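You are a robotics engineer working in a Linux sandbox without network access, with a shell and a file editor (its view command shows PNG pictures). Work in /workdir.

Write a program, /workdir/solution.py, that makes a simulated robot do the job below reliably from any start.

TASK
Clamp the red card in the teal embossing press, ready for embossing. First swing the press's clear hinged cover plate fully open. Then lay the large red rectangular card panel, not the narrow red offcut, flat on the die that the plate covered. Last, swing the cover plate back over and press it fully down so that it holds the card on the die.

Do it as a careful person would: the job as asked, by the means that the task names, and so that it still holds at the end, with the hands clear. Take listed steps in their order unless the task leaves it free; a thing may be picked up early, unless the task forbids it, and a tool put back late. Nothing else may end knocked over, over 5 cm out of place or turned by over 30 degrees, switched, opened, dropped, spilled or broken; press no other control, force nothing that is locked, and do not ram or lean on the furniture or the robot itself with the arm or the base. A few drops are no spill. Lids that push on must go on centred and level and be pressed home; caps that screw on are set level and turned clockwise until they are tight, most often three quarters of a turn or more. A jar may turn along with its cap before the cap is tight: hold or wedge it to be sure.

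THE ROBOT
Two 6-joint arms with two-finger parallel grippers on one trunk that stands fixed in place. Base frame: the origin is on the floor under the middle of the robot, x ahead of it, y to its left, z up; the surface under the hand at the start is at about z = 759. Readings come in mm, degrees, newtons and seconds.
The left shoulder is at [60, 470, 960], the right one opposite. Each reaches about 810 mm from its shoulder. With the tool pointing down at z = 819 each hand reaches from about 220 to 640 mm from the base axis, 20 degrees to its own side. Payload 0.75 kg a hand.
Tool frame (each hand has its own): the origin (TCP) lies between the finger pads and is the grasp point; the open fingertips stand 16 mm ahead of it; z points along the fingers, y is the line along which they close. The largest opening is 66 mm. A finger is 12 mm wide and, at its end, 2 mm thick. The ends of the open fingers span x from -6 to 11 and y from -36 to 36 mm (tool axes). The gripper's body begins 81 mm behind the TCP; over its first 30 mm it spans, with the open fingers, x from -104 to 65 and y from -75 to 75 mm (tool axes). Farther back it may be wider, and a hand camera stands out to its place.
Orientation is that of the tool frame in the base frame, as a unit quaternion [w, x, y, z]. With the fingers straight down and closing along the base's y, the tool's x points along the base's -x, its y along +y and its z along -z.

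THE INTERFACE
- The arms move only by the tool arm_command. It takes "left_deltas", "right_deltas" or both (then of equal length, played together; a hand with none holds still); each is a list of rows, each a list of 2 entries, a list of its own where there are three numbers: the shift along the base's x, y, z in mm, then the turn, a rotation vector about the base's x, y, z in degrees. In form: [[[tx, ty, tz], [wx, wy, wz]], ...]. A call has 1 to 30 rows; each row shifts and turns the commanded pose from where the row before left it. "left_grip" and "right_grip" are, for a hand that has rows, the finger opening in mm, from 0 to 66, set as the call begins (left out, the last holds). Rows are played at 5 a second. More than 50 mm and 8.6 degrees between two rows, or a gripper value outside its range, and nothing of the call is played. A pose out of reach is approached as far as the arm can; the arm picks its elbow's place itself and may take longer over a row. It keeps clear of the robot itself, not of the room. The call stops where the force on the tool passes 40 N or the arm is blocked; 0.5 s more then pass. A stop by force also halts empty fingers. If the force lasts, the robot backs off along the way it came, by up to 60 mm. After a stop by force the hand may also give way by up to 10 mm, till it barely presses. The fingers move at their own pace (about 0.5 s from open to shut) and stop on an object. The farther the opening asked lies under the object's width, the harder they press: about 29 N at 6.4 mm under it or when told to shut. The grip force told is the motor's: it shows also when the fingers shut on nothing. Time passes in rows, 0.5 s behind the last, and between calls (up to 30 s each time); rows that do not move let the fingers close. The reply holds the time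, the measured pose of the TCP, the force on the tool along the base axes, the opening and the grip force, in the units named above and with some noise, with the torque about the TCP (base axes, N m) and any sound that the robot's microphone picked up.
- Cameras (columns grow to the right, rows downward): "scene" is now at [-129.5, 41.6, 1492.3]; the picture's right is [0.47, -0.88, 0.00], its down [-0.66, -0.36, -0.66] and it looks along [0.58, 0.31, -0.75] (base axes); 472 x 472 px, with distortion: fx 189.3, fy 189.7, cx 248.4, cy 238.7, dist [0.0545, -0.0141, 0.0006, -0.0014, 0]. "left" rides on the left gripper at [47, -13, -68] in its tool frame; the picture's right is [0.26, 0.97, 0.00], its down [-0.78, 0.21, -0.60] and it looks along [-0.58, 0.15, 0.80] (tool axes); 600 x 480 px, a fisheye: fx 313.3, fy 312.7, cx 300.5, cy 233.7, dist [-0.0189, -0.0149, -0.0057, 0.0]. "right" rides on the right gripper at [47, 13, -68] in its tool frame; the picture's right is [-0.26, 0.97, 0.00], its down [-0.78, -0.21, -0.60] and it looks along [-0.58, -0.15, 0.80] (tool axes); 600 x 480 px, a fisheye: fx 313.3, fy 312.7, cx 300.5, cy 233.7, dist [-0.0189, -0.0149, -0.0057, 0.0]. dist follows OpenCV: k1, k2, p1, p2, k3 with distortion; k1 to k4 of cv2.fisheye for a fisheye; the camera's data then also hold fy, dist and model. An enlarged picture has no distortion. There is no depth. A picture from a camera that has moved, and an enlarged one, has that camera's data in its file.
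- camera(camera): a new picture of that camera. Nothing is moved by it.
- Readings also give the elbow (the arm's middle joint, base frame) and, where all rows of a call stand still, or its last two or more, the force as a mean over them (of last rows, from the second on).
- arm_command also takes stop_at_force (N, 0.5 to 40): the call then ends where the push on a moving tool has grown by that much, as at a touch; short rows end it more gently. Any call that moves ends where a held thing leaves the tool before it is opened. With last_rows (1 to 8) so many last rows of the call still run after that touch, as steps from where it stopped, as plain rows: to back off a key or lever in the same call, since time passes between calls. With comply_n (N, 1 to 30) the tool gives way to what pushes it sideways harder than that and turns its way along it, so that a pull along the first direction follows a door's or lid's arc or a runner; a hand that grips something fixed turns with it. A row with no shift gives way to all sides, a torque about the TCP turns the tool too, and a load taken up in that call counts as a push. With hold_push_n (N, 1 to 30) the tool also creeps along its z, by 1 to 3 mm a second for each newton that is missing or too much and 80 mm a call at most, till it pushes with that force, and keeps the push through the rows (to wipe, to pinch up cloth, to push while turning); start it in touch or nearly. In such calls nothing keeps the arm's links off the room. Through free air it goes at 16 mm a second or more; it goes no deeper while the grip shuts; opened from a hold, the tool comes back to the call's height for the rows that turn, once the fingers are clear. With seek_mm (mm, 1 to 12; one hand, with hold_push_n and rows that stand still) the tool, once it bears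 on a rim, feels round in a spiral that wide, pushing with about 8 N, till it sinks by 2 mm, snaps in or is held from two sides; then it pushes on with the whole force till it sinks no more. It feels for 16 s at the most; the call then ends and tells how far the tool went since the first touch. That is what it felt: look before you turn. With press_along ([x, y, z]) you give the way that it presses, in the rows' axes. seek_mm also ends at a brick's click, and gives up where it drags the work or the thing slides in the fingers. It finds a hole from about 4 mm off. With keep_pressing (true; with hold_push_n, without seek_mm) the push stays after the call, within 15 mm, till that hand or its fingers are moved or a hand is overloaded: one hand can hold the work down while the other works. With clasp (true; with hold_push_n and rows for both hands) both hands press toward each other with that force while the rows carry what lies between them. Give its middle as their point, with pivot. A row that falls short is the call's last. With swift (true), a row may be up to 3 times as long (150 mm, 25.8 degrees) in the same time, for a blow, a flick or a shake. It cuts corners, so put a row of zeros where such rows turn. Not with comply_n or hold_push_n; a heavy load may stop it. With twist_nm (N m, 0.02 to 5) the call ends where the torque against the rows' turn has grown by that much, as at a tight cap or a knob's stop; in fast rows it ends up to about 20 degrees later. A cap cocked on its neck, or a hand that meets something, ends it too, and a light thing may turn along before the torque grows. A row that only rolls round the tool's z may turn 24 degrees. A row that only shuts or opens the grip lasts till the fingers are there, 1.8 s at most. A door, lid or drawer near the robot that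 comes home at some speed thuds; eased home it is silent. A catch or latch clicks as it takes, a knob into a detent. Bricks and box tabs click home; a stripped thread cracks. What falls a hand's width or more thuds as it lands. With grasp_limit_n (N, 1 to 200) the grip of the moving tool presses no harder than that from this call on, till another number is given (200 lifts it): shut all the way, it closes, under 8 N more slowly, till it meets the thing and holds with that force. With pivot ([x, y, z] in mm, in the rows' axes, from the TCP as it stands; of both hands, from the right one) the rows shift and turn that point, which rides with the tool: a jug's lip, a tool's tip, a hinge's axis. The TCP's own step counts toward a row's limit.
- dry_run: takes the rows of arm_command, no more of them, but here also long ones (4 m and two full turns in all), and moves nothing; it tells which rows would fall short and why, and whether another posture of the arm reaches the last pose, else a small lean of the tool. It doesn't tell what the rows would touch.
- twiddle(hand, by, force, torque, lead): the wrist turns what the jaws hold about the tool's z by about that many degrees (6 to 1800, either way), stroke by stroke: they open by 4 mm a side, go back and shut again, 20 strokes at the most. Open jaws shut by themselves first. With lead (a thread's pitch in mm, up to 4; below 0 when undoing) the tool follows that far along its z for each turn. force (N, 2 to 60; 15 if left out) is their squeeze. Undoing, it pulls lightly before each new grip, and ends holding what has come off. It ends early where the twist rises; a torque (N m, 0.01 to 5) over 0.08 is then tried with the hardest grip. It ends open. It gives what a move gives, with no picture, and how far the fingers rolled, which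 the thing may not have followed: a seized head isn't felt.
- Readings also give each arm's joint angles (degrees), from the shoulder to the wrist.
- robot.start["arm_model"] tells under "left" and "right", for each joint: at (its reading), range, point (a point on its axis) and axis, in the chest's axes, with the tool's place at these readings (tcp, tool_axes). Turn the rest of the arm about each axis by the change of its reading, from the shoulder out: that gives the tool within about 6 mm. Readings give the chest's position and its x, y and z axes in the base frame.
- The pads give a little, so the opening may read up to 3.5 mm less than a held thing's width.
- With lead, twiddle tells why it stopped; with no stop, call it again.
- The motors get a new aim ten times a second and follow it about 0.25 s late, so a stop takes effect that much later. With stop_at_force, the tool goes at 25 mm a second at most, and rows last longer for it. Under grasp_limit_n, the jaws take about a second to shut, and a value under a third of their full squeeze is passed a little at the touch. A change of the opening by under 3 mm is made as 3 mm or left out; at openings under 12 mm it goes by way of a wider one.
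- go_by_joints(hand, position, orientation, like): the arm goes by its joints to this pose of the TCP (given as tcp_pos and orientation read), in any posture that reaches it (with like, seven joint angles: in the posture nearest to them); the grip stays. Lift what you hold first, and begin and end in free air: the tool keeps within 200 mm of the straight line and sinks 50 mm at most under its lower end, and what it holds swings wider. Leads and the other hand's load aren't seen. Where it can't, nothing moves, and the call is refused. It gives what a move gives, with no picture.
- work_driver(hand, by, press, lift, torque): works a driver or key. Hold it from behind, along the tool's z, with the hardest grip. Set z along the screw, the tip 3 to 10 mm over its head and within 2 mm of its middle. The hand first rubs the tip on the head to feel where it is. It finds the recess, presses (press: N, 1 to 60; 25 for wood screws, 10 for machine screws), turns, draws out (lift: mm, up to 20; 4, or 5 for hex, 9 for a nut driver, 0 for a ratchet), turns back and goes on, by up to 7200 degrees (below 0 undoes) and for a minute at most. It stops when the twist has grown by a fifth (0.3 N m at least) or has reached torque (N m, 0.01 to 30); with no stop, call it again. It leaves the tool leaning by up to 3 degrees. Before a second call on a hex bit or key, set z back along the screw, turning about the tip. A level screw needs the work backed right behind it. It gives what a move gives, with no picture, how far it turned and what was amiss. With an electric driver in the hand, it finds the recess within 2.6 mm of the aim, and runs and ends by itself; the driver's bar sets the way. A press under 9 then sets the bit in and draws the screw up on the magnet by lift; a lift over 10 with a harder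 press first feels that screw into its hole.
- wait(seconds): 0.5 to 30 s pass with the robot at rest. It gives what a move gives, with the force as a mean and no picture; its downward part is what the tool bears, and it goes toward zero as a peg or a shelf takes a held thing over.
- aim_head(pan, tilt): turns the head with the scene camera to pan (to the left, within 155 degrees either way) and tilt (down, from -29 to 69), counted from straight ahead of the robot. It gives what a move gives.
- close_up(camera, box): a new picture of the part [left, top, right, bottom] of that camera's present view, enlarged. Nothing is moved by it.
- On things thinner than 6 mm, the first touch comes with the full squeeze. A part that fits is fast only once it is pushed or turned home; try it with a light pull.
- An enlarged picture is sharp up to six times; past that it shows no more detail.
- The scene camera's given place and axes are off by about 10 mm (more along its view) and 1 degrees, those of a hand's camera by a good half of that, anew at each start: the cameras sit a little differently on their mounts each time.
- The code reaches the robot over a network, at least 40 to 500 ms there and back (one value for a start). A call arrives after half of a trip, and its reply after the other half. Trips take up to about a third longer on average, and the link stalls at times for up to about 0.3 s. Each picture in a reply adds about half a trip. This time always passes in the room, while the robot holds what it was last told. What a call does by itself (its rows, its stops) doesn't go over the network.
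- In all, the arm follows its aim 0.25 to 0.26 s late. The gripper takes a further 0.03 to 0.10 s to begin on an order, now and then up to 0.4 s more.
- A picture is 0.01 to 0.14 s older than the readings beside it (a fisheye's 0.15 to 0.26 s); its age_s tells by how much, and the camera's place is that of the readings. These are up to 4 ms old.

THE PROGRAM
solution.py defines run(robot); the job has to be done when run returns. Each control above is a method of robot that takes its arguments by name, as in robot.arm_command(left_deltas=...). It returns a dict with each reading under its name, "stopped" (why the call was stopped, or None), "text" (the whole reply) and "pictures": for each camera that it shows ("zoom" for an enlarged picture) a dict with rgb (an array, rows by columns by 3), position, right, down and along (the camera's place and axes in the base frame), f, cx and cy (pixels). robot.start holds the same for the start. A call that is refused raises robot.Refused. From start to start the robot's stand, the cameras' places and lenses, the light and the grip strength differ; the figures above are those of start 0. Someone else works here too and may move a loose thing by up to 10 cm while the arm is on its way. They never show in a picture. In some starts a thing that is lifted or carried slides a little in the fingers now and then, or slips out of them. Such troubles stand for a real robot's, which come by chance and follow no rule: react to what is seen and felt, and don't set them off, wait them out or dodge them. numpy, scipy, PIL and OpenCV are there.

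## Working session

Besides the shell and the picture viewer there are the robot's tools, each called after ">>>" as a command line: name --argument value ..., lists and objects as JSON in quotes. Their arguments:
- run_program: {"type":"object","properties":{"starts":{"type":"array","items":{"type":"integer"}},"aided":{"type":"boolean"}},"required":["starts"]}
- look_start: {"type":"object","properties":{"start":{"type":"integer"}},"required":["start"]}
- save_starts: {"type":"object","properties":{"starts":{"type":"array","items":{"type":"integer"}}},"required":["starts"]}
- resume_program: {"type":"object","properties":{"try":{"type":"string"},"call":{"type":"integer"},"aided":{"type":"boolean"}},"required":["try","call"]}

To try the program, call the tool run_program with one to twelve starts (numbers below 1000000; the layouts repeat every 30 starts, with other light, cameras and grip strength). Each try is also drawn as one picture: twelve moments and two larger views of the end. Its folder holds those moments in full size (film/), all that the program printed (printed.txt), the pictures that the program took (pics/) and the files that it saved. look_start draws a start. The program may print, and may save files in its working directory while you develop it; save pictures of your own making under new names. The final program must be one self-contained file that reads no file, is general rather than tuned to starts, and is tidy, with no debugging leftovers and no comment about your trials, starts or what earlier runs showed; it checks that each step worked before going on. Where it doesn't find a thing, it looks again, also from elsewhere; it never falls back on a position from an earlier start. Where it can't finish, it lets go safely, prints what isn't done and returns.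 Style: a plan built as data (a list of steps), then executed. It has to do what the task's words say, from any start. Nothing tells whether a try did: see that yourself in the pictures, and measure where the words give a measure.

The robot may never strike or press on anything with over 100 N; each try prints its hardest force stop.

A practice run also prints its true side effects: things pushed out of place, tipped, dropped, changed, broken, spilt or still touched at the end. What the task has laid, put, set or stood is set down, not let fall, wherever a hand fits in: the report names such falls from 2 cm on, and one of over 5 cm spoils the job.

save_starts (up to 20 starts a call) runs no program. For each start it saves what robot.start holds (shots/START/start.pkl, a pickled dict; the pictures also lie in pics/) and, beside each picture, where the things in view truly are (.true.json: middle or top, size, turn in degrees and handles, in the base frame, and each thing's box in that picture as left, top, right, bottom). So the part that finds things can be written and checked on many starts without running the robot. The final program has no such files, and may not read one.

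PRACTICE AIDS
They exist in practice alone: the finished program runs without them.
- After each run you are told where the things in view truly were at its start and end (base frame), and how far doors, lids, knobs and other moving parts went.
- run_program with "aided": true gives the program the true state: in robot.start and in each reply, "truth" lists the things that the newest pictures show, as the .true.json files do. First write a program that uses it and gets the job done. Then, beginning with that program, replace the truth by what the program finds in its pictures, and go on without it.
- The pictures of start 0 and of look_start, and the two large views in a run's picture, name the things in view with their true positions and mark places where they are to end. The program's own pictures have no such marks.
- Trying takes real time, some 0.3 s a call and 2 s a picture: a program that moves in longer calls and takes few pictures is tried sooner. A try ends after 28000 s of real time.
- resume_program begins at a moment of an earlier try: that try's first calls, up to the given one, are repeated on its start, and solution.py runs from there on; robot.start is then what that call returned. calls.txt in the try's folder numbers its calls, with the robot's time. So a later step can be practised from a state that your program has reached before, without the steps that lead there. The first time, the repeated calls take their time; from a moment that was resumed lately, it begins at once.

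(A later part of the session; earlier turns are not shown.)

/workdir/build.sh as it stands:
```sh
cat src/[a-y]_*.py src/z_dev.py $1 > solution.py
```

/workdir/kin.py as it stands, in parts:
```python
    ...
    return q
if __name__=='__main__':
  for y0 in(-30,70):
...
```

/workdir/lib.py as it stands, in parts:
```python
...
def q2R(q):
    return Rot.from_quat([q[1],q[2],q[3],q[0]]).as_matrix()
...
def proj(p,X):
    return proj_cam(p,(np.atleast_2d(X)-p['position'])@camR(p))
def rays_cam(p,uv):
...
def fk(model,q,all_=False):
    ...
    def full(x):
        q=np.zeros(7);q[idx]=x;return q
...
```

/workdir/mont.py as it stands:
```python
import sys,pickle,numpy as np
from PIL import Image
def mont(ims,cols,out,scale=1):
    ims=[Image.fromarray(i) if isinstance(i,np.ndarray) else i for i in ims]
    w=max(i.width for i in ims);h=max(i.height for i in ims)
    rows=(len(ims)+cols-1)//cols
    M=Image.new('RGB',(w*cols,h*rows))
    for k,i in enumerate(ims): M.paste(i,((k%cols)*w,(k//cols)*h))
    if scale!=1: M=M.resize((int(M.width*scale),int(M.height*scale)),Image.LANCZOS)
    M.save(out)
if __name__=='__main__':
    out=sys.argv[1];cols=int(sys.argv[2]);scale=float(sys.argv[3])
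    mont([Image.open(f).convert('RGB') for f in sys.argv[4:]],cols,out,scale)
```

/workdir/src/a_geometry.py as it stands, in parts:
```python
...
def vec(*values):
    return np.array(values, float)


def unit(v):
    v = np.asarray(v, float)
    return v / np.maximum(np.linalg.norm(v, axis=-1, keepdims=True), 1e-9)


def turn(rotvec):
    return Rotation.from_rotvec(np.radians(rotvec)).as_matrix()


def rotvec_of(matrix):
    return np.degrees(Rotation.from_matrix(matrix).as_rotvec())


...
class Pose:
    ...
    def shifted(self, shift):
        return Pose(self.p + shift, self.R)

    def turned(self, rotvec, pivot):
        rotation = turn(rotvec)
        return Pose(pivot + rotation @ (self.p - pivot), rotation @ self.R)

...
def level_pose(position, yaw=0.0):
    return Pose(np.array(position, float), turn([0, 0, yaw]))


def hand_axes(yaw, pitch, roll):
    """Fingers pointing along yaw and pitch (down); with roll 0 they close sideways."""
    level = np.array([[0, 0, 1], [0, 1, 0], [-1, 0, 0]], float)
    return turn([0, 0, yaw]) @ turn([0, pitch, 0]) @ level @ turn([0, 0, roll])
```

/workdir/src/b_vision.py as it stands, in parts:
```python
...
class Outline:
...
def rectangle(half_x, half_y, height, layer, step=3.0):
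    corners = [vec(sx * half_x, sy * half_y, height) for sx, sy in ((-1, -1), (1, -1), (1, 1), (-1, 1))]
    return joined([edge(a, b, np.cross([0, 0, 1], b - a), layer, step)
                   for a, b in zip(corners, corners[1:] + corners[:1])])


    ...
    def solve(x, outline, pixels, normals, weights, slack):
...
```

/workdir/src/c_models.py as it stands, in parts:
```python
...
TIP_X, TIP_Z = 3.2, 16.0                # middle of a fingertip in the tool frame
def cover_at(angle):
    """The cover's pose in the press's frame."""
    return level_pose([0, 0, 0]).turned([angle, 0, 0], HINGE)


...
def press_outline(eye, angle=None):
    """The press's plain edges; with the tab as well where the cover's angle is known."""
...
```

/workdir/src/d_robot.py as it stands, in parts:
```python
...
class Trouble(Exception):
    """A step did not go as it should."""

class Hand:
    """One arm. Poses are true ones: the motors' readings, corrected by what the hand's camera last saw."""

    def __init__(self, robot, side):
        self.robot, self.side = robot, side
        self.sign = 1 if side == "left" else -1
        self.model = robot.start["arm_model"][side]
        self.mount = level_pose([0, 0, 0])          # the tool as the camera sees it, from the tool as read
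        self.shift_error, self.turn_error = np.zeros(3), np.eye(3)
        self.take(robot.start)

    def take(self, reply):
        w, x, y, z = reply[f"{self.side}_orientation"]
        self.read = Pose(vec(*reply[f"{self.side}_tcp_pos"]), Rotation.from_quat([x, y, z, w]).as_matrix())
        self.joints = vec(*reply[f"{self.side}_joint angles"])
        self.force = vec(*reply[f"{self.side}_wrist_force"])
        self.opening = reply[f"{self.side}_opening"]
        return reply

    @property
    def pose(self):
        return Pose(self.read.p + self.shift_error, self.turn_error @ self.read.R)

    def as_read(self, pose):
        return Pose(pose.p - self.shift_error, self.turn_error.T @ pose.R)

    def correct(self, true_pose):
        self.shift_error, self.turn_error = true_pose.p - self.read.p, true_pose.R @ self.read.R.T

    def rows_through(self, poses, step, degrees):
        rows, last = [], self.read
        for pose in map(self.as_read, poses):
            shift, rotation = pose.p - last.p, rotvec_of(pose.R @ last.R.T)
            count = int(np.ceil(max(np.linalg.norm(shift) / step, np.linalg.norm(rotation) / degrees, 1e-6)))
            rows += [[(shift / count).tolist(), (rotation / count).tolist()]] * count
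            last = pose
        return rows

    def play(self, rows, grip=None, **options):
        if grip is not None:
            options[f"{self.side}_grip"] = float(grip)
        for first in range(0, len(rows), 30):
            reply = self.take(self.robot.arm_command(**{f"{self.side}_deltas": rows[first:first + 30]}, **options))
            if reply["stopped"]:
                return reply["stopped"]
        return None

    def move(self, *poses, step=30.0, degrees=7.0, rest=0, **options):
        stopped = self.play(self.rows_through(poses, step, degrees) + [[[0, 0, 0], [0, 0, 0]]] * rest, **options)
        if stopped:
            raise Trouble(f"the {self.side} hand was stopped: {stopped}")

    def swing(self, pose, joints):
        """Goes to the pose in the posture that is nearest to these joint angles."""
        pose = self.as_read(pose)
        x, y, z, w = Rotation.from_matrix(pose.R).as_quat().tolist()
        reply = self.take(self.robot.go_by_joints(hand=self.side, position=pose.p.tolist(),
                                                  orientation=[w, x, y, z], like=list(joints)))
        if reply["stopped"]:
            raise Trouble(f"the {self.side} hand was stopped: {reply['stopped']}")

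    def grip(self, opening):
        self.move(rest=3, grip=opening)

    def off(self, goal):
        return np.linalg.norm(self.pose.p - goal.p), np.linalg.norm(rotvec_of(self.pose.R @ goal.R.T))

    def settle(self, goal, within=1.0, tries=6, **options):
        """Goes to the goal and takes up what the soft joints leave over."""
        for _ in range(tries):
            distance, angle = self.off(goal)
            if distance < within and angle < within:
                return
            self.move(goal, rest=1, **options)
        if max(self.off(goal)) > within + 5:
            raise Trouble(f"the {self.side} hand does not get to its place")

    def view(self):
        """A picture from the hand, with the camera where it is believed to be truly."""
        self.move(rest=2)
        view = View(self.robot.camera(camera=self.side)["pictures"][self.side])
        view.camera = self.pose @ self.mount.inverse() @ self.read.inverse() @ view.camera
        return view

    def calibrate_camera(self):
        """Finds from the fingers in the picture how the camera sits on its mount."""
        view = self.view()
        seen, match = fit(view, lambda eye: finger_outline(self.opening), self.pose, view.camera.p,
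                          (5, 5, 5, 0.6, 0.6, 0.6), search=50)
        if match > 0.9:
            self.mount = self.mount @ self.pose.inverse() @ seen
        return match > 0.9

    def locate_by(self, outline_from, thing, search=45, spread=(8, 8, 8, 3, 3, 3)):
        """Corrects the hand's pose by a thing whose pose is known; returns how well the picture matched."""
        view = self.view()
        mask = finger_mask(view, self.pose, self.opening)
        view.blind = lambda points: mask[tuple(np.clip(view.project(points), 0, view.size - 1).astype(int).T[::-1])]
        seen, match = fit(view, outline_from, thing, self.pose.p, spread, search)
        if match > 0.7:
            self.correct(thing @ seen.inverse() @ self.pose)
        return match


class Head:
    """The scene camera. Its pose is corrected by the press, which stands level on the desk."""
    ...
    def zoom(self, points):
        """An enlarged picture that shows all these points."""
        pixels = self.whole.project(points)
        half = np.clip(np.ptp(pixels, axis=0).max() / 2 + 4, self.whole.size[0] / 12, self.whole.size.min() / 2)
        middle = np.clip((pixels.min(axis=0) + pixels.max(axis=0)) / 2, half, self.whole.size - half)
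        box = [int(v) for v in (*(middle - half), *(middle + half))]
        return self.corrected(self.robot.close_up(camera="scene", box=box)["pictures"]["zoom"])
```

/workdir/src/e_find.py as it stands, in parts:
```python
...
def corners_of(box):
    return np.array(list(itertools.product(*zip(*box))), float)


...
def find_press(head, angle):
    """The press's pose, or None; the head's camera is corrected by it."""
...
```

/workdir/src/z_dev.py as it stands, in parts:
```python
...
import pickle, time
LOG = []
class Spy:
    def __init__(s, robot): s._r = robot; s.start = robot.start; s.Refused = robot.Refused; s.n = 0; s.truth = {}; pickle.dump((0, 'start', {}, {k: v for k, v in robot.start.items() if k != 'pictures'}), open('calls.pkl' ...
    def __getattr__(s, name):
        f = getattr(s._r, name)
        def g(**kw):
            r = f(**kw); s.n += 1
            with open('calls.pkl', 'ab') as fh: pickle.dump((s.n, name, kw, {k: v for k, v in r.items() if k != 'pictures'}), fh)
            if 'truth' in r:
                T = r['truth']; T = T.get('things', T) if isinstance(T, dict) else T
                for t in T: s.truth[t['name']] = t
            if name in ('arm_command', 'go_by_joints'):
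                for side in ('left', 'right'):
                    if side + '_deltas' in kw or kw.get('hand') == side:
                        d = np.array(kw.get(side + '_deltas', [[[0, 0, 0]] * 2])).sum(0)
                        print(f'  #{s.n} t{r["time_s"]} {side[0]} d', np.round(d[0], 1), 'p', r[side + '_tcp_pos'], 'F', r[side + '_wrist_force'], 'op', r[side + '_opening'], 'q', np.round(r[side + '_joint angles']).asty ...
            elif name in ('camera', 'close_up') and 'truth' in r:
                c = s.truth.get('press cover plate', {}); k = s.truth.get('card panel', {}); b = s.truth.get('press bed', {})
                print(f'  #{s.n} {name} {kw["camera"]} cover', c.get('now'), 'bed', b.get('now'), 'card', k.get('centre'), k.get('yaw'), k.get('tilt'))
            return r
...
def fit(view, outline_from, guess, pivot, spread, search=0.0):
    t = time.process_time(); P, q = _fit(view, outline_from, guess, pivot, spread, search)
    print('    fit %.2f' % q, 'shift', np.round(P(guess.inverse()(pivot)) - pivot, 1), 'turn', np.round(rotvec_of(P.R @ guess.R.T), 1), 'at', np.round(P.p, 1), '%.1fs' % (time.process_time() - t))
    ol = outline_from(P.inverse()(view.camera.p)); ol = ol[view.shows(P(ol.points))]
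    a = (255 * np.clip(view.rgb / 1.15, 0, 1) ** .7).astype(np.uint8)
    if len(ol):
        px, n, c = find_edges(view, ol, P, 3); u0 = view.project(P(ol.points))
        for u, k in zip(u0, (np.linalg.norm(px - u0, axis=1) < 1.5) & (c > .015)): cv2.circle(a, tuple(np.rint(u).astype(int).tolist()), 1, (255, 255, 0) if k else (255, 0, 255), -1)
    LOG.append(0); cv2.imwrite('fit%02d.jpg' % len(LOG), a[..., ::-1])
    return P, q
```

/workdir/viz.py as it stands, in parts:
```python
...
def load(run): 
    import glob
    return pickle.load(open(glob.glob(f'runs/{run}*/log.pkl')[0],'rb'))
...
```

```bash
cd /workdir && cat > lag.py <<'E'
from dev import *
from lib import fk,ik,q2R
import sys
def calls(run):
    out=[];f=open(f'runs/{run}/calls.pkl','rb')
    while True:
        try: out.append(pickle.load(f))
        except EOFError: return out
ix=[0,1,3,4,5,6]
def jac(m,q):
    p,R=fk(m,q);J=[]
    for i in ix:
        d=np.zeros(7);d[i]=.01;p2,R2=fk(m,q+d);J.append(np.r_[p2-p,rotvec_of(R2@R.T)]/.01)
    return np.array(J).T
def lags(run):
    C=calls(run);M=C[0][3]['arm_model'];cmd={};last={};out={'left':[],'right':[]}
    for n,name,kw,r in C[1:]:
        for s in('left','right'):
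            if name=='go_by_joints' and kw['hand']==s: cmd[s]=Pose(np.array(kw['position']),q2R(kw['orientation']))
            elif s+'_deltas' in kw and s in cmd:
                for d,w in kw[s+'_deltas']: cmd[s]=Pose(cmd[s].p+d,turn(w)@cmd[s].R)
            else: continue
            q=np.array(r[s+'_joint angles']);P=Pose(np.array(r[s+'_tcp_pos']),q2R(r[s+'_orientation']))
            J=jac(M[s],q);e=np.linalg.solve(J,np.r_[cmd[s].p-P.p,rotvec_of(cmd[s].R@P.R.T)])
            tau=np.r_[J[:3]*180/np.pi/1000,J[3:]].T@np.r_[r[s+'_wrist_force'],r[s+'_ft_torque']]
            out[s].append(np.r_[n,(q-last.get(s,q))[ix],e,tau,np.linalg.norm(fk(M[s],q)[0]-P.p)]);last[s]=q
    return {k:np.array(v) for k,v in out.items()}
if __name__=='__main__':
    import matplotlib;matplotlib.use('Agg');import matplotlib.pyplot as plt
    fig,ax=plt.subplots(4,6,figsize=(20,11))
    for run in sys.argv[1:]:
        o=lags(run)
        for k,s in enumerate(o):
            a=o[s];print(run,s,'fk err',a[:,-1].max().round(1))
            for j in range(6):
                ax[2*k,j].plot(np.clip(a[:,1+j],-4,4),a[:,7+j],'.');ax[2*k,j].set_title(f'{s} j{j} lag vs dq');ax[2*k,j].grid(True)
                ax[2*k+1,j].plot(a[:,13+j],a[:,7+j],'.');ax[2*k+1,j].set_title('lag vs tau');ax[2*k+1,j].grid(True)
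    plt.tight_layout();plt.savefig('/tmp/lag.png',dpi=80)
E
python3 lag.py 009_start0 009_start1 009_start2
```

```text
Traceback (most recent call last):
  File "/workdir/lag.py", line 29, in <module>
    import matplotlib;matplotlib.use('Agg');import matplotlib.pyplot as plt
    ^^^^^^^^^^^^^^^^^
ModuleNotFoundError: No module named 'matplotlib'
```

```bash
cd /workdir && python3 - <<'E'
s=open('lag.py').read()
s=s[:s.index("if __name__")]+'''def plot(series,title,size=(320,240)):
    a=np.full((size[1],size[0],3),255,np.uint8);X=np.concatenate([s[0] for s in series]);Y=np.concatenate([s[1] for s in series])
    x0,x1,y0,y1=X.min(),X.max(),np.percentile(Y,.5),np.percentile(Y,99.5)
    f=lambda x,y:(int(10+(x-x0)/(x1-x0+1e-9)*(size[0]-20)),int(size[1]-10-(y-y0)/(y1-y0+1e-9)*(size[1]-35)))
    cv2.line(a,f(x0,0),f(x1,0),(180,)*3);cv2.line(a,f(0,y0),f(0,y1),(180,)*3)
    for (x,y),c in zip(series,[(255,0,0),(0,150,0),(0,0,255),(0,0,0),(200,0,200)]):
        for u,v in zip(x,y): cv2.circle(a,f(u,v),2,c,-1)
    cv2.putText(a,'%s x%.1f..%.1f y%.2f..%.2f'%(title,x0,x1,y0,y1),(2,14),0,.42,(0,0,0));cv2.rectangle(a,(0,0),(size[0]-1,size[1]-1),(0,0,0));return a
if __name__=='__main__':
    O=[lags(r) for r in sys.argv[1:]];ims=[]
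    for s in('left','right'):
        print([o[s][:,-1].max().round(1) for o in O])
        ims+=[plot([(np.clip(o[s][:,1+j],-4,4),o[s][:,7+j]) for o in O],f'{s[0]}{j} dq') for j in range(6)]
        ims+=[plot([(o[s][:,13+j],o[s][:,7+j]) for o in O],f'{s[0]}{j} tau') for j in range(6)]
    mont(ims,6,'/tmp/lag.png')
'''
open('lag.py','w').write(s)
E
python3 lag.py 009_start0 009_start1 009_start2
```

```text
[np.float64(0.9), np.float64(0.9), np.float64(1.0)]
[np.float64(0.8), np.float64(0.8), np.float64(0.9)]
```

View /tmp/lag.png

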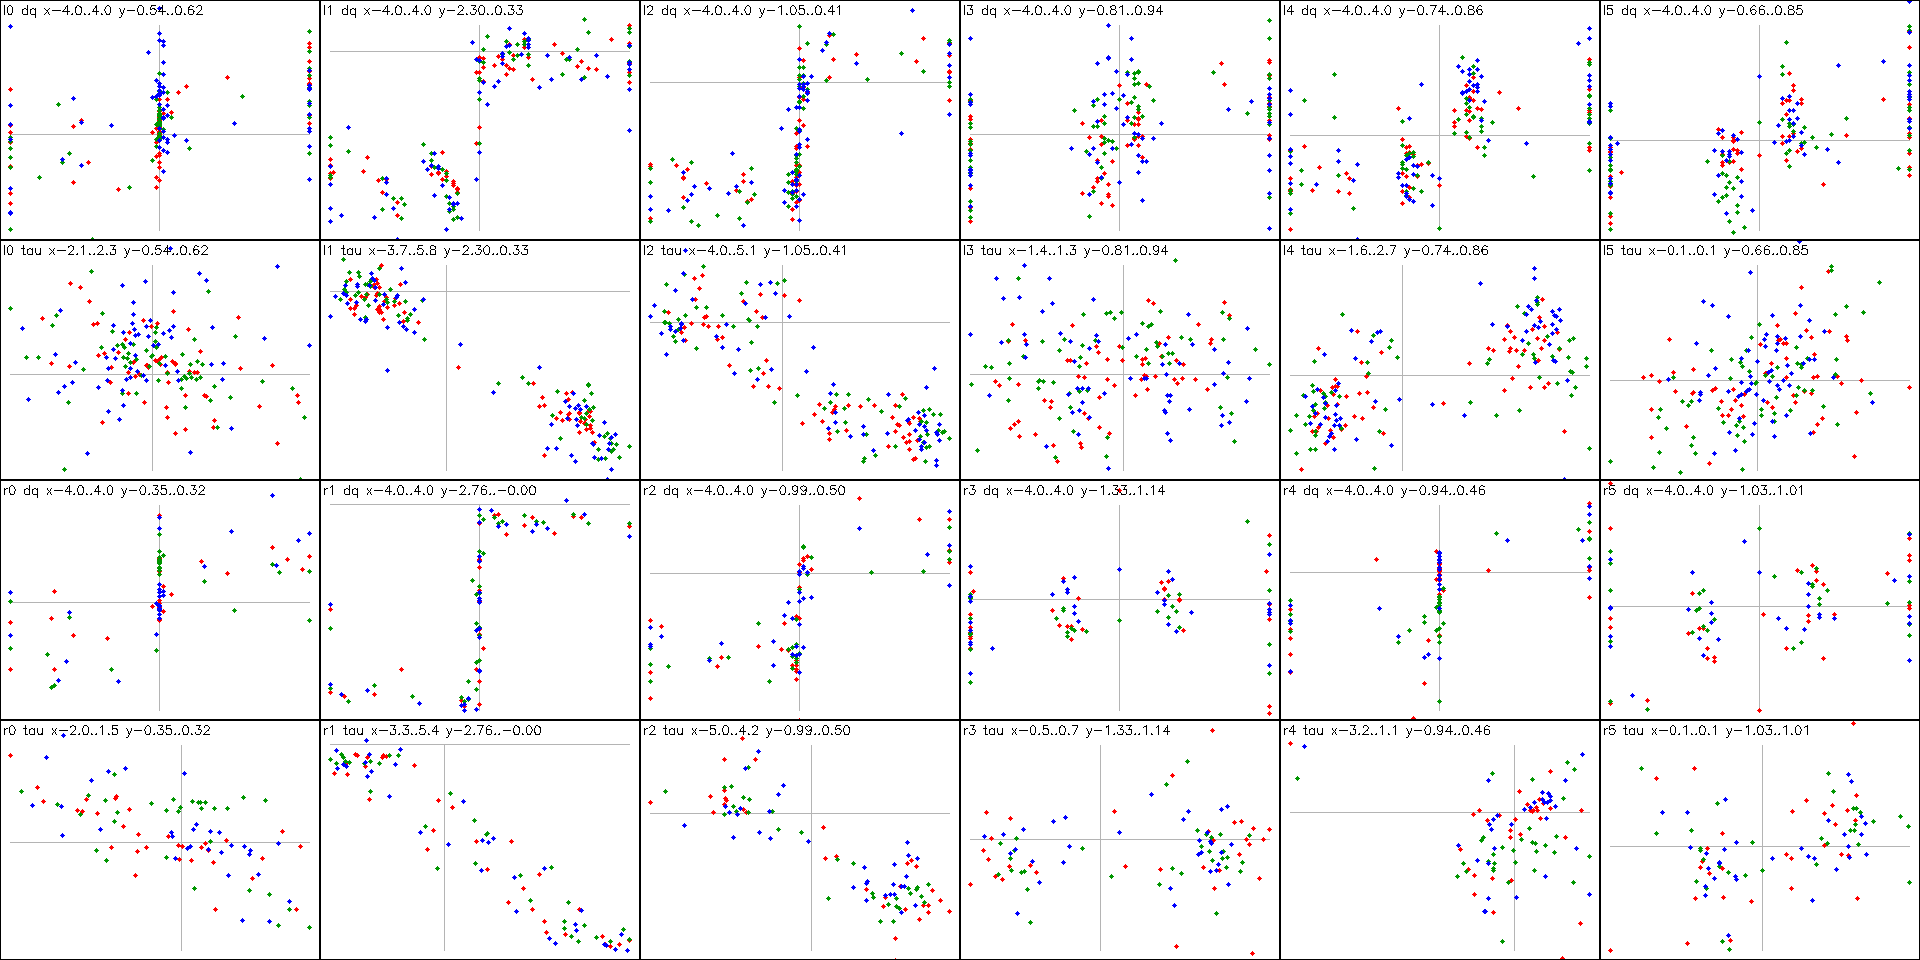

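```bash
cd /workdir && python3 - <<'E'
s=open('src/d_robot.py').read()
a=s.index('class Hand:');b=s.index('    def view(self):')
s=s[:a]+'''class Hand:
    """One arm. Poses are true ones: the motors' readings, corrected by what the hand's camera last saw."""

    SLACK = vec(0.3, 1.8, 0, 0.75, 0.3, 0.55, 0.35)     # how far each joint's aim travels before it turns back
    STILL = [[0, 0, 0], [0, 0, 0]]

    def __init__(self, robot, side):
        self.robot, self.side = robot, side
        self.model = robot.start["arm_model"][side]
        self.chest = Pose(vec(*robot.start["chest position"]), np.array(robot.start["chest axes"], float).T)
        self.mount = level_pose([0, 0, 0])          # the tool as the camera sees it, from the tool as read
        self.shift_error, self.turn_error = np.zeros(3), np.eye(3)
        self.way = np.zeros(7)                      # in which direction each joint last went
        self.take(robot.start)

    def take(self, reply):
        w, x, y, z = reply[f"{self.side}_orientation"]
        self.read = Pose(vec(*reply[f"{self.side}_tcp_pos"]), Rotation.from_quat([x, y, z, w]).as_matrix())
        self.joints = vec(*reply[f"{self.side}_joint angles"])
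        self.force = vec(*reply[f"{self.side}_wrist_force"])
        self.opening = reply[f"{self.side}_opening"]
        return reply

    @property
    def pose(self):
        return Pose(self.read.p + self.shift_error, self.turn_error @ self.read.R)

    def as_read(self, pose):
        return Pose(pose.p - self.shift_error, self.turn_error.T @ pose.R)

    def correct(self, true_pose):
        self.shift_error, self.turn_error = true_pose.p - self.read.p, true_pose.R @ self.read.R.T

    def jacobian(self, joints):
        """How the tool shifts and turns for one degree of each joint."""
        link, lines = self.chest, []
        for at, point, axis, angle in zip(self.model["at"], self.model["point"], self.model["axis"], joints):
            lines.append((link(point), link.R @ axis))
            link = link @ level_pose([0, 0, 0]).turned(vec(*axis) * (angle - at), vec(*point))
        tcp = link(self.model["tcp"])
        return np.array([[*np.radians(np.cross(axis, tcp - point)), *axis] for point, axis in lines]).T

    def rows_through(self, poses, step, degrees):
        """Rows through the poses, with a row that takes up the slack wherever joints turn back."""
        rows, last, joints = [], self.read, self.joints
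        for pose in map(self.as_read, poses):
            leg = np.concatenate([pose.p - last.p, rotvec_of(pose.R @ last.R.T)])
            count = int(np.ceil(max(np.linalg.norm(leg[:3]) / step, np.linalg.norm(leg[3:]) / degrees, 1e-6)))
            for _ in range(count):
                jacobian = self.jacobian(joints)
                travel = np.linalg.lstsq(jacobian, leg, rcond=1e-4)[0]
                way = np.where(np.abs(travel) > 0.15, np.sign(travel), self.way)
                if np.any(way != self.way):
                    rows.append(jacobian @ (self.SLACK * (way - self.way) / 2))
                rows.append(leg / count)
                joints, self.way = joints + travel / count, way
            last = pose
        return [row.reshape(2, 3).tolist() for row in rows]

    def play(self, rows, grip=None, **options):
        if grip is not None:
            options[f"{self.side}_grip"] = float(grip)
        for first in range(0, len(rows), 30):
            reply = self.take(self.robot.arm_command(**{f"{self.side}_deltas": rows[first:first + 30]}, **options))
            if reply["stopped"]:
                raise Trouble(f"the {self.side} hand was stopped: {reply['stopped']}")

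    def move(self, *poses, step=30.0, degrees=7.0, rest=1, **options):
        self.play(self.rows_through(poses, step, degrees) + [self.STILL] * rest, **options)

    def swing(self, pose, joints):
        """Goes to the pose in the posture that is nearest to these joint angles."""
        pose, before = self.as_read(pose), self.joints
        x, y, z, w = Rotation.from_matrix(pose.R).as_quat().tolist()
        reply = self.take(self.robot.go_by_joints(hand=self.side, position=pose.p.tolist(),
                                                  orientation=[w, x, y, z], like=list(joints)))
        self.way = np.clip(self.joints - before, -1, 1)
        if reply["stopped"]:
            raise Trouble(f"the {self.side} hand was stopped: {reply['stopped']}")

    def grip(self, opening):
        self.move(rest=3, grip=opening)

    def off(self, goal):
        return np.linalg.norm(self.pose.p - goal.p), np.linalg.norm(rotvec_of(self.pose.R @ goal.R.T))

    def settle(self, goal, within=1.5, tries=6, **options):
        """Goes to the goal and takes up what the soft joints leave over."""
        for _ in range(tries):
            if max(self.off(goal)) < within:
                return
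            self.move(goal, **options)
        if max(self.off(goal)) > within + 5:
            raise Trouble(f"the {self.side} hand does not get to its place")

'''+s[b:]
s=s.replace("        self.move(rest=2)\n        view = View","        self.move(rest=1)\n        view = View")
open('src/d_robot.py','w').write(s)
s=open('src/z_dev.py').read()
s=s.replace("LOG = []","""LOG = []
import builtins
def log(*a):
    with open('log.txt', 'a') as fh: builtins.print(*a, file=fh)
def print(*a): log(*a); builtins.print(*a)
np.set_printoptions(precision=1, suppress=True, linewidth=200)""").replace("print(f'  #","log(f'  #").replace("print('    fit","log('    fit")
s=s.replace("""                        log(f'  #{s.n} t""","""                        log(f'  #{s.n} t""")
s=s.replace("or 'heard' in l] or '')","or 'heard' in l or 'click' in l or 'thud' in l or 'slip' in l] or '')")
s+='''
_move = Hand.move
def _mv(self, *poses, **kw):
    _move(self, *poses, **kw)
    if poses: log('      miss', self.pose.p - poses[-1].p, rotvec_of(self.pose.R @ poses[-1].R.T))
Hand.move = _mv
'''
open('src/z_dev.py','w').write(s)
E
python3 -c "
import pickle;s=pickle.load(open('/workdir/shots/0/start.pkl','rb'));print({k:v for k,v in s.items() if k not in('pictures','arm_model','text')})"
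cat > e3.py <<'E'
def tab_axes(a):
    yaw=np.interp(a,[0,10,40,70],[45,45,15,0]);pitch=np.interp(a,[0,30,90],[30,30,20])
    z=hand_axes(yaw,pitch,0)[:,2];n=cover_at(a).R[:,2];y=unit(n-z*(z@n))
    return np.column_stack([np.cross(y,z),y,z])
def tip_pose(point,axes,opening):
    return Pose(point-axes@vec(TIP_X,-opening/2,TIP_Z),axes)
def run(robot):
    robot=Spy(robot)
    L,R,H=Hand(robot,'left'),Hand(robot,'right'),Head(robot)
    R.move(Pose(vec(300,-380,1020),hand_axes(0,90,0)));L.move(Pose(vec(330,560,1050),hand_axes(0,90,0)))
    robot.aim_head(pan=15,tilt=52)
    press=find_press(H,0);log(press.p,press.yaw)
    log(R.calibrate_camera(),R.mount.p,L.calibrate_camera(),L.mount.p)
    def at(p,a=0,o=26): return press@tip_pose(cover_at(a)(p),tab_axes(a),o)
    def loc(a=0,search=15): log(R.locate_by(lambda e:press_outline(e,a),press,search=search),R.shift_error,rotvec_of(R.turn_error))
    hook=vec(-101.2,27.3,-6)
    R.swing(at(hook+[-10,-40,100]),[75,30,0,110,64,-30,45])
    loc(0,60)
    R.move(at(hook+[-15,-30,45]));loc(0,30)
    R.settle(at(hook+[-15,-18,14]),grip=26,within=2);loc()
    R.settle(at(hook+[-9,-9,0]));loc()
    R.settle(at(hook),step=4)
    box=press(corners_of(((-130,-115,-40),(110,115,100))))
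    def arc(a):
        return at(np.array([np.interp(a,[0,5,12,25],[-101.2,-101.2,-100,-90]),np.interp(a,[12,40],[27.3,36]),np.interp(a,[0,12,25,60,108],[-6,-6,-10,-10,-9])]),a)
    for aa in([5,10,15],[20,25,30],[35,40,45,50],[55,60,65,70],[75,80,85,90],[95,100,105,108]):
        R.move(*map(arc,aa),step=6);loc(None,0);H.zoom(box)
    R.grip(40)
    R.move(arc(108).shifted(-45*arc(108).R[:,2]));loc(108)
    R.move(arc(108).shifted([-45,-100,100]))
    H.zoom(box)
    H.zoom(press(corners_of(((-90,-70,0),(90,70,0)))))
E
sh build.sh e3.py
```

```text
{'stopped': None, 'time_s': 0.0, 'left_tcp_pos': [332.4, 253.9, 1109.9], 'left_orientation': [-0.003, 0.001, 1.0, 0.003], 'left_wrist_force': [0.4, -0.3, 1.0], 'left_ft_torque': [0.04, 0.02, -0.01], 'left_opening': 66.1, 'left_grip_force': 0.1, 'left_joint angles': [38.4, -1.2, 0.0, 82.0, 0.0, 99.8, 38.3], 'left_elbow': [101.8, 436.9, 1260.9], 'right_tcp_pos': [349.8, -52.4, 1009.2], 'right_orientation': [-0.003, 0.0, 1.0, -0.006], 'right_wrist_force': [-0.7, -1.0, -0.1], 'right_ft_torque': [0.05, -0.01, -0.01], 'right_opening': 66.1, 'right_grip_force': 0.0, 'right_joint angles': [55.2, 32.8, 0.0, 51.6, 0.0, 96.4, 55.2], 'right_elbow': [180.9, -294.9, 1180.0], 'chest position': [-0.0, 0.1, 960.0], 'chest axes': [[1.0, -0.0002, 0.0], [0.0002, 1.0, 0.0], [0.0, 0.0, 1.0]], 'head pan, tilt': [28.2, 48.9]}
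```

>>> run_program --starts '[0]' --aided true

```text
start 0: the program ran to its end; ended at 61 s after 55 calls; force stops 0; side effects: none; picture: runs/010_start0/film.png
truly, at the start (base frame, mm): press cover plate middle [403.0, 71.0, 801.0], turned to -0.0 degrees (shut 0.0, open 108.0); card panel middle [400.0, 350.0, 857.0], turned -90.0 degrees; die of the embossing press top [405.0, 70.0, 799.0], turned -90.0 degrees; floating hinge of the press cover middle [405.0, 6.0, 801.0], slid to -0.3 (shut 0.0, open 1.0); press bed middle [405.0, 72.0, 794.0], slid to 0.0 (shut 0.0, open 250.0); roller bearings middle [530.0, 70.0, 823.0], slid to -0.0 (shut 0.0, open 3.0); press roller middle [530.0, 70.0, 820.0], turned to -0.0 degrees (shut 0.0, open 360.0); embossing press middle [530.0, 70.0, 815.0], turned -90.0 degrees; pen pot middle [400.0, 350.0, 808.0], turned -90.0 degrees; press crank middle [530.0, 196.0, 809.0], turned to 0.0 degrees (shut 0.0, open 1800.0)
truly, at the end (base frame, mm): press cover plate middle [403.0, -14.0, 863.0], turned to 108.0 degrees (shut 0.0, open 108.0); card panel middle [400.0, 350.0, 857.0], turned -90.0 degrees; die of the embossing press top [405.0, 70.0, 799.0], turned -90.0 degrees; floating hinge of the press cover middle [405.0, 6.0, 801.0], slid to -0.6 (shut 0.0, open 1.0); press bed middle [405.0, 72.0, 794.0], slid to 0.0 (shut 0.0, open 250.0); pen pot middle [400.0, 350.0, 808.0], turned -90.0 degrees; roller bearings middle [530.0, 70.0, 823.0], slid to -0.0 (shut 0.0, open 3.0); press roller middle [530.0, 70.0, 820.0], turned to 0.0 degrees (shut 0.0, open 360.0); embossing press middle [530.0, 70.0, 815.0], turned -90.0 degrees; paper sheet middle [581.0, 705.0, 761.0], its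 own corners [[560.0, 832.0, 759.0], [457.0, 738.0, 759.0], [602.0, 578.0, 762.0], [705.0, 672.0, 762.0]], 100% lying open; paper sheet middle [584.0, 710.0, 761.0], its own corners [[560.0, 836.0, 759.0], [459.0, 740.0, 759.0], [607.0, 583.0, 762.0], [709.0, 679.0, 762.0]], 100% lying open; cover of the winter card middle [648.0, 430.0, 763.0], turned to -0.0 degrees (shut 0.0, open 170.0)
truly, parts that move: press cover plate turns from 0 (shut) to 108 (open) degrees: -0 at the start, -0 to 108 on the way, 108 at the end; floating hinge of the press cover slides from 0 (shut) to 1 (open) mm: -0.3 at the start, -0.6 to 1.2 on the way, -0.6 at the end; press bed slides from 0 (shut) to 250 (open) mm: 0 at the start, 0 to 0 on the way, 0 at the end; roller bearings slides from 0 (shut) to 3 (open) mm: -0 at the start, -0 to -0 on the way, -0 at the end; press roller turns from 0 (shut) to 360 (open) degrees: -0 at the start, -0 to -0 on the way, 0 at the end; press crank turns from 0 (shut) to 1800 (open) degrees: 0 at the start, 0 to 0.1 on the way, 0.1 at the end; cover of the winter card turns from 0 (shut) to 170 (open) degrees: -0 at the start, -0 to -0 on the way, -0 at the end
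```

```bash
cd /workdir && sed -n '14,200p' runs/010_start0/log.txt | cut -c1-170 | sed 's/ card.*//' | grep -v "d \[0 0 0\]" ; cd runs/010_start0; python3 ../../mont.py /tmp/m.png 4 0.8 fit1[0-6].jpg $(ls pics/*zoom.png | tail -5) && echo ok
```

```text
  #9 camera left cover -0.0 bed 0.0
    fit 0.98 shift [-5.   2.6  2.9] turn [-0.2  0.  -0.4] at [ 324.   564.1 1052.5] 0.1s
True [1.6 1.  1.3] True [ 5.   1.9 -2.8]
  #12 camera right cover -0.0 bed 0.0
    fit 0.72 shift [-0.3 12.7  2.2] turn [-2.4 -0.7 -0.6] at [404.5  54.2 801.8] 0.4s
0.7190332326283988 [  0.4 -12.6  -2.7] [2.4 0.7 0.6]
  #13 t18.3 r d [ -4.9  27.4 -44.8] p [283.2, 52.0, 859.4] F [-3.5, -14.8, 5.4] op 66.1 q [ 77  33 104  73 -31  36]  
      miss [-0.4  0.1 -0.6] [-0.4 -0.1 -0.1]
  #15 camera right cover -0.0 bed 0.0
    fit 0.76 shift [ 3.9  2.5 -6.1] turn [-0.1 -0.2 -0.9] at [407.5  47.5 793.3] 0.1s
0.755223880597015 [ -3.4 -15.2   3.4] [2.4 0.9 1.5]
  #16 t20.9 r d [  4.8  14.  -35.9] p [288.1, 66.0, 824.1] F [-3.7, -14.4, 6.9] op 25.9 q [ 77  40  99  70 -32  41]  
      miss [ 0.4 -0.5  1.3] [ 0.1  0.1 -0.1]
  #18 camera right cover -0.0 bed 0.0
    fit 0.98 shift [ 9.2 -1.9 -2.5] turn [1.2 2.9 2.1] at [411.   50.2 790.5] 0.1s
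0.9777777777777777 [-12.7 -12.9   5.4] [ 1.2 -2.1 -0.6]
  #19 t23.4 r d [ 16.3   6.2 -18.4] p [304.7, 71.6, 806.3] F [-5.9, -14.1, 7.3] op 25.9 q [ 74  42  97  63 -27  47]  
      miss [ 1.6 -1.5 -0.6] [-0.4  0.2 -0.1]
  #20 t24.7 r d [-3.   2.3  1.8] p [302.5, 73.7, 805.8] F [-3.7, -14.0, 9.0] op 25.9 q [ 74  43  97  62 -27  48]  
      miss [-0.6  0.6 -1.1] [ 0.1  0.3 -0. ]
  #22 camera right cover -0.0 bed 0.0
    fit 0.82 shift [-0.4 -0.4  0.2] turn [ 0.  -0.3 -0. ] at [403.   46.6 799.8] 0.1s
0.8215613382899628 [-12.3 -12.5   5.2] [ 1.2 -1.8 -0.6]
  #23 t27.8 r d [10.9  6.3 -0.4] p [310.3, 80.8, 806.5] F [-6.1, -15.4, 7.4] op 25.9 q [ 73  44  94  63 -27  46]  
      miss [-1.6 -0.7 -0.6] [0.2 0.1 0. ]
  #24 t28.9 r d [1.6 0.7 0.6] p [311.5, 81.6, 807.1] F [-6.5, -15.7, 5.9] op 25.9 q [ 73  44  94  65 -26  44]  
      miss [-0.4  0.1  0. ] [0.  0.1 0. ]
  #25 t31.3 r d [ 4.8  2.9 42.2] p [315.1, 79.7, 823.1] F [-2.0, -6.8, -6.4] op 26.3 q [ 75  43  92  79 -31  47]  
      miss [-1.2  0.5 -6.2] [-1.1 -0.6 -0.5]
  #27 camera right cover 11.4 bed 0.0
    fit 0.65 shift [-3.1 -1.6  0.2] turn [ 2.  -1.6  1.7] at [401.6  49.5 801.4] 0.0s
0.6523809523809524 [-12.3 -12.5   5.2] [ 1.2 -1.8 -0.6]
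  #28 close_up scene cover 11.5 bed 0.0
  #29 t35.5 r d [ 5.4 -9.1  7.3] p [319.9, 73.0, 847.5] F [-6.9, -24.8, 2.7] op 26.6 q [ 78  44  84 101 -45  56]  
      miss [-1.7 -1.7 -2.1] [-1.2 -0.5 -0.9]
  #31 camera right cover 30.0 bed 0.0
    fit 0.79 shift [-2.1  2.6 -1. ] turn [1.3 0.3 0.9] at [401.1  52.3 797.2] 0.0s
0.7892156862745098 [-10.2 -15.1   6.3] [-0.1 -2.1 -1.4]
  #32 close_up scene cover 30.0 bed 0.0
  #33 t39.6 r d [ -5.7 -10.1  45.9] p [318.8, 64.4, 887.5] F [-0.9, -11.2, -2.9] op 26.1 q [ 80  44  77 106 -60  79]  
      miss [ 5.2  4.4 12.2] [ 1.  -1.6 -0.5]
  #35 camera right cover 52.1 bed 0.0
    fit 0.82 shift [-0.6  2.2 -1.7] turn [-0.7  0.1 -0. ] at [402.6  48.1 797.2] 0.0s
0.8181818181818182 [ -9.6 -17.4   8. ] [ 0.6 -2.2 -1.4]
  #36 close_up scene cover 52.1 bed 0.0
  #37 t44.1 r d [-11.  -30.9 -15.7] p [307.5, 35.5, 884.7] F [-2.3, -21.8, 2.9] op 26.1 q [ 82  45  76 109 -71  96]  
      miss [-0.6  0.1 -6.3] [-1.   0.2  0.2]
  #39 camera right cover 63.3 bed 0.0
    fit 0.62 shift [-0.5 -2.8  9.9] turn [-1.3  1.8  0.7] at [399.4  43.3 805. ] 0.0s
0.6195652173913043 [ -9.6 -17.4   8. ] [ 0.6 -2.2 -1.4]
  #40 close_up scene cover 63.3 bed 0.0
  #41 t48.4 r d [ -1.7 -34.2  25.6] p [307.5, 2.0, 895.6] F [2.5, 19.2, -7.8] op 25.9 q [ 83  40  87 104 -72 123]  
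      miss [ 2.   0.1 -0.9] [-0.3 -0.4 -0.5]
  #43 camera right cover 83.7 bed 0.0
    fit 0.55 shift [ 0.1 12.6 -9.7] turn [-2.8 -2.4 -1.7] at [409.6  51.4 791.1] 0.0s
0.5517241379310345 [ -9.6 -17.4   8. ] [ 0.6 -2.2 -1.4]
  #44 close_up scene cover 83.7 bed 0.0
  #45 t52.4 r d [ -4.1 -28.6  -4.8] p [302.4, -27.0, 893.3] F [2.0, 19.0, -8.2] op 25.9 q [ 83  36  96 102 -70 145]  
      miss [-1.3  1.4  1.4] [ 0.1 -0.2 -0.2]
  #47 camera right cover 108.0 bed 0.0
    fit 0.99 shift [ 1.5 -3.2 -1.6] turn [-0.1  0.1 -0.8] at [406.   42.  797.1] 0.0s
0.9929577464788732 [-11.2 -14.2   9.6] [ 0.7 -2.2 -0.6]
  #48 close_up scene cover 108.0 bed 0.0
  #50 t56.7 r d [-39.2  -5.4  12.6] p [264.7, -30.3, 907.0] F [2.1, 16.8, -7.7] op 40.0 q [ 88  34  97 106 -75 144]  
      miss [1.7 0.4 1.4] [-0.4 -0.2 -0. ]
  #52 camera right cover 108.0 bed 0.0
    fit 0.81 shift [ 0.1  1.3 -0.3] turn [-0.3  0.  -0.2] at [403.7  47.2 798.1] 0.1s
0.8062015503875969 [-11.3 -15.5   9.9] [ 1.  -2.3 -0.4]
  #53 t60.2 r d [ -4.2 -99.8  82.9] p [260.1, -127.6, 998.1] F [1.8, 15.8, -3.7] op 40.0 q [ 88   8 118 107 -76 140]  
      miss [-0.3  2.7  8.2] [ 0.8 -0.2  0.4]
  #54 close_up scene cover 108.0 bed 0.0
  #55 close_up scene cover 108.0 bed 0.0
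ok
```

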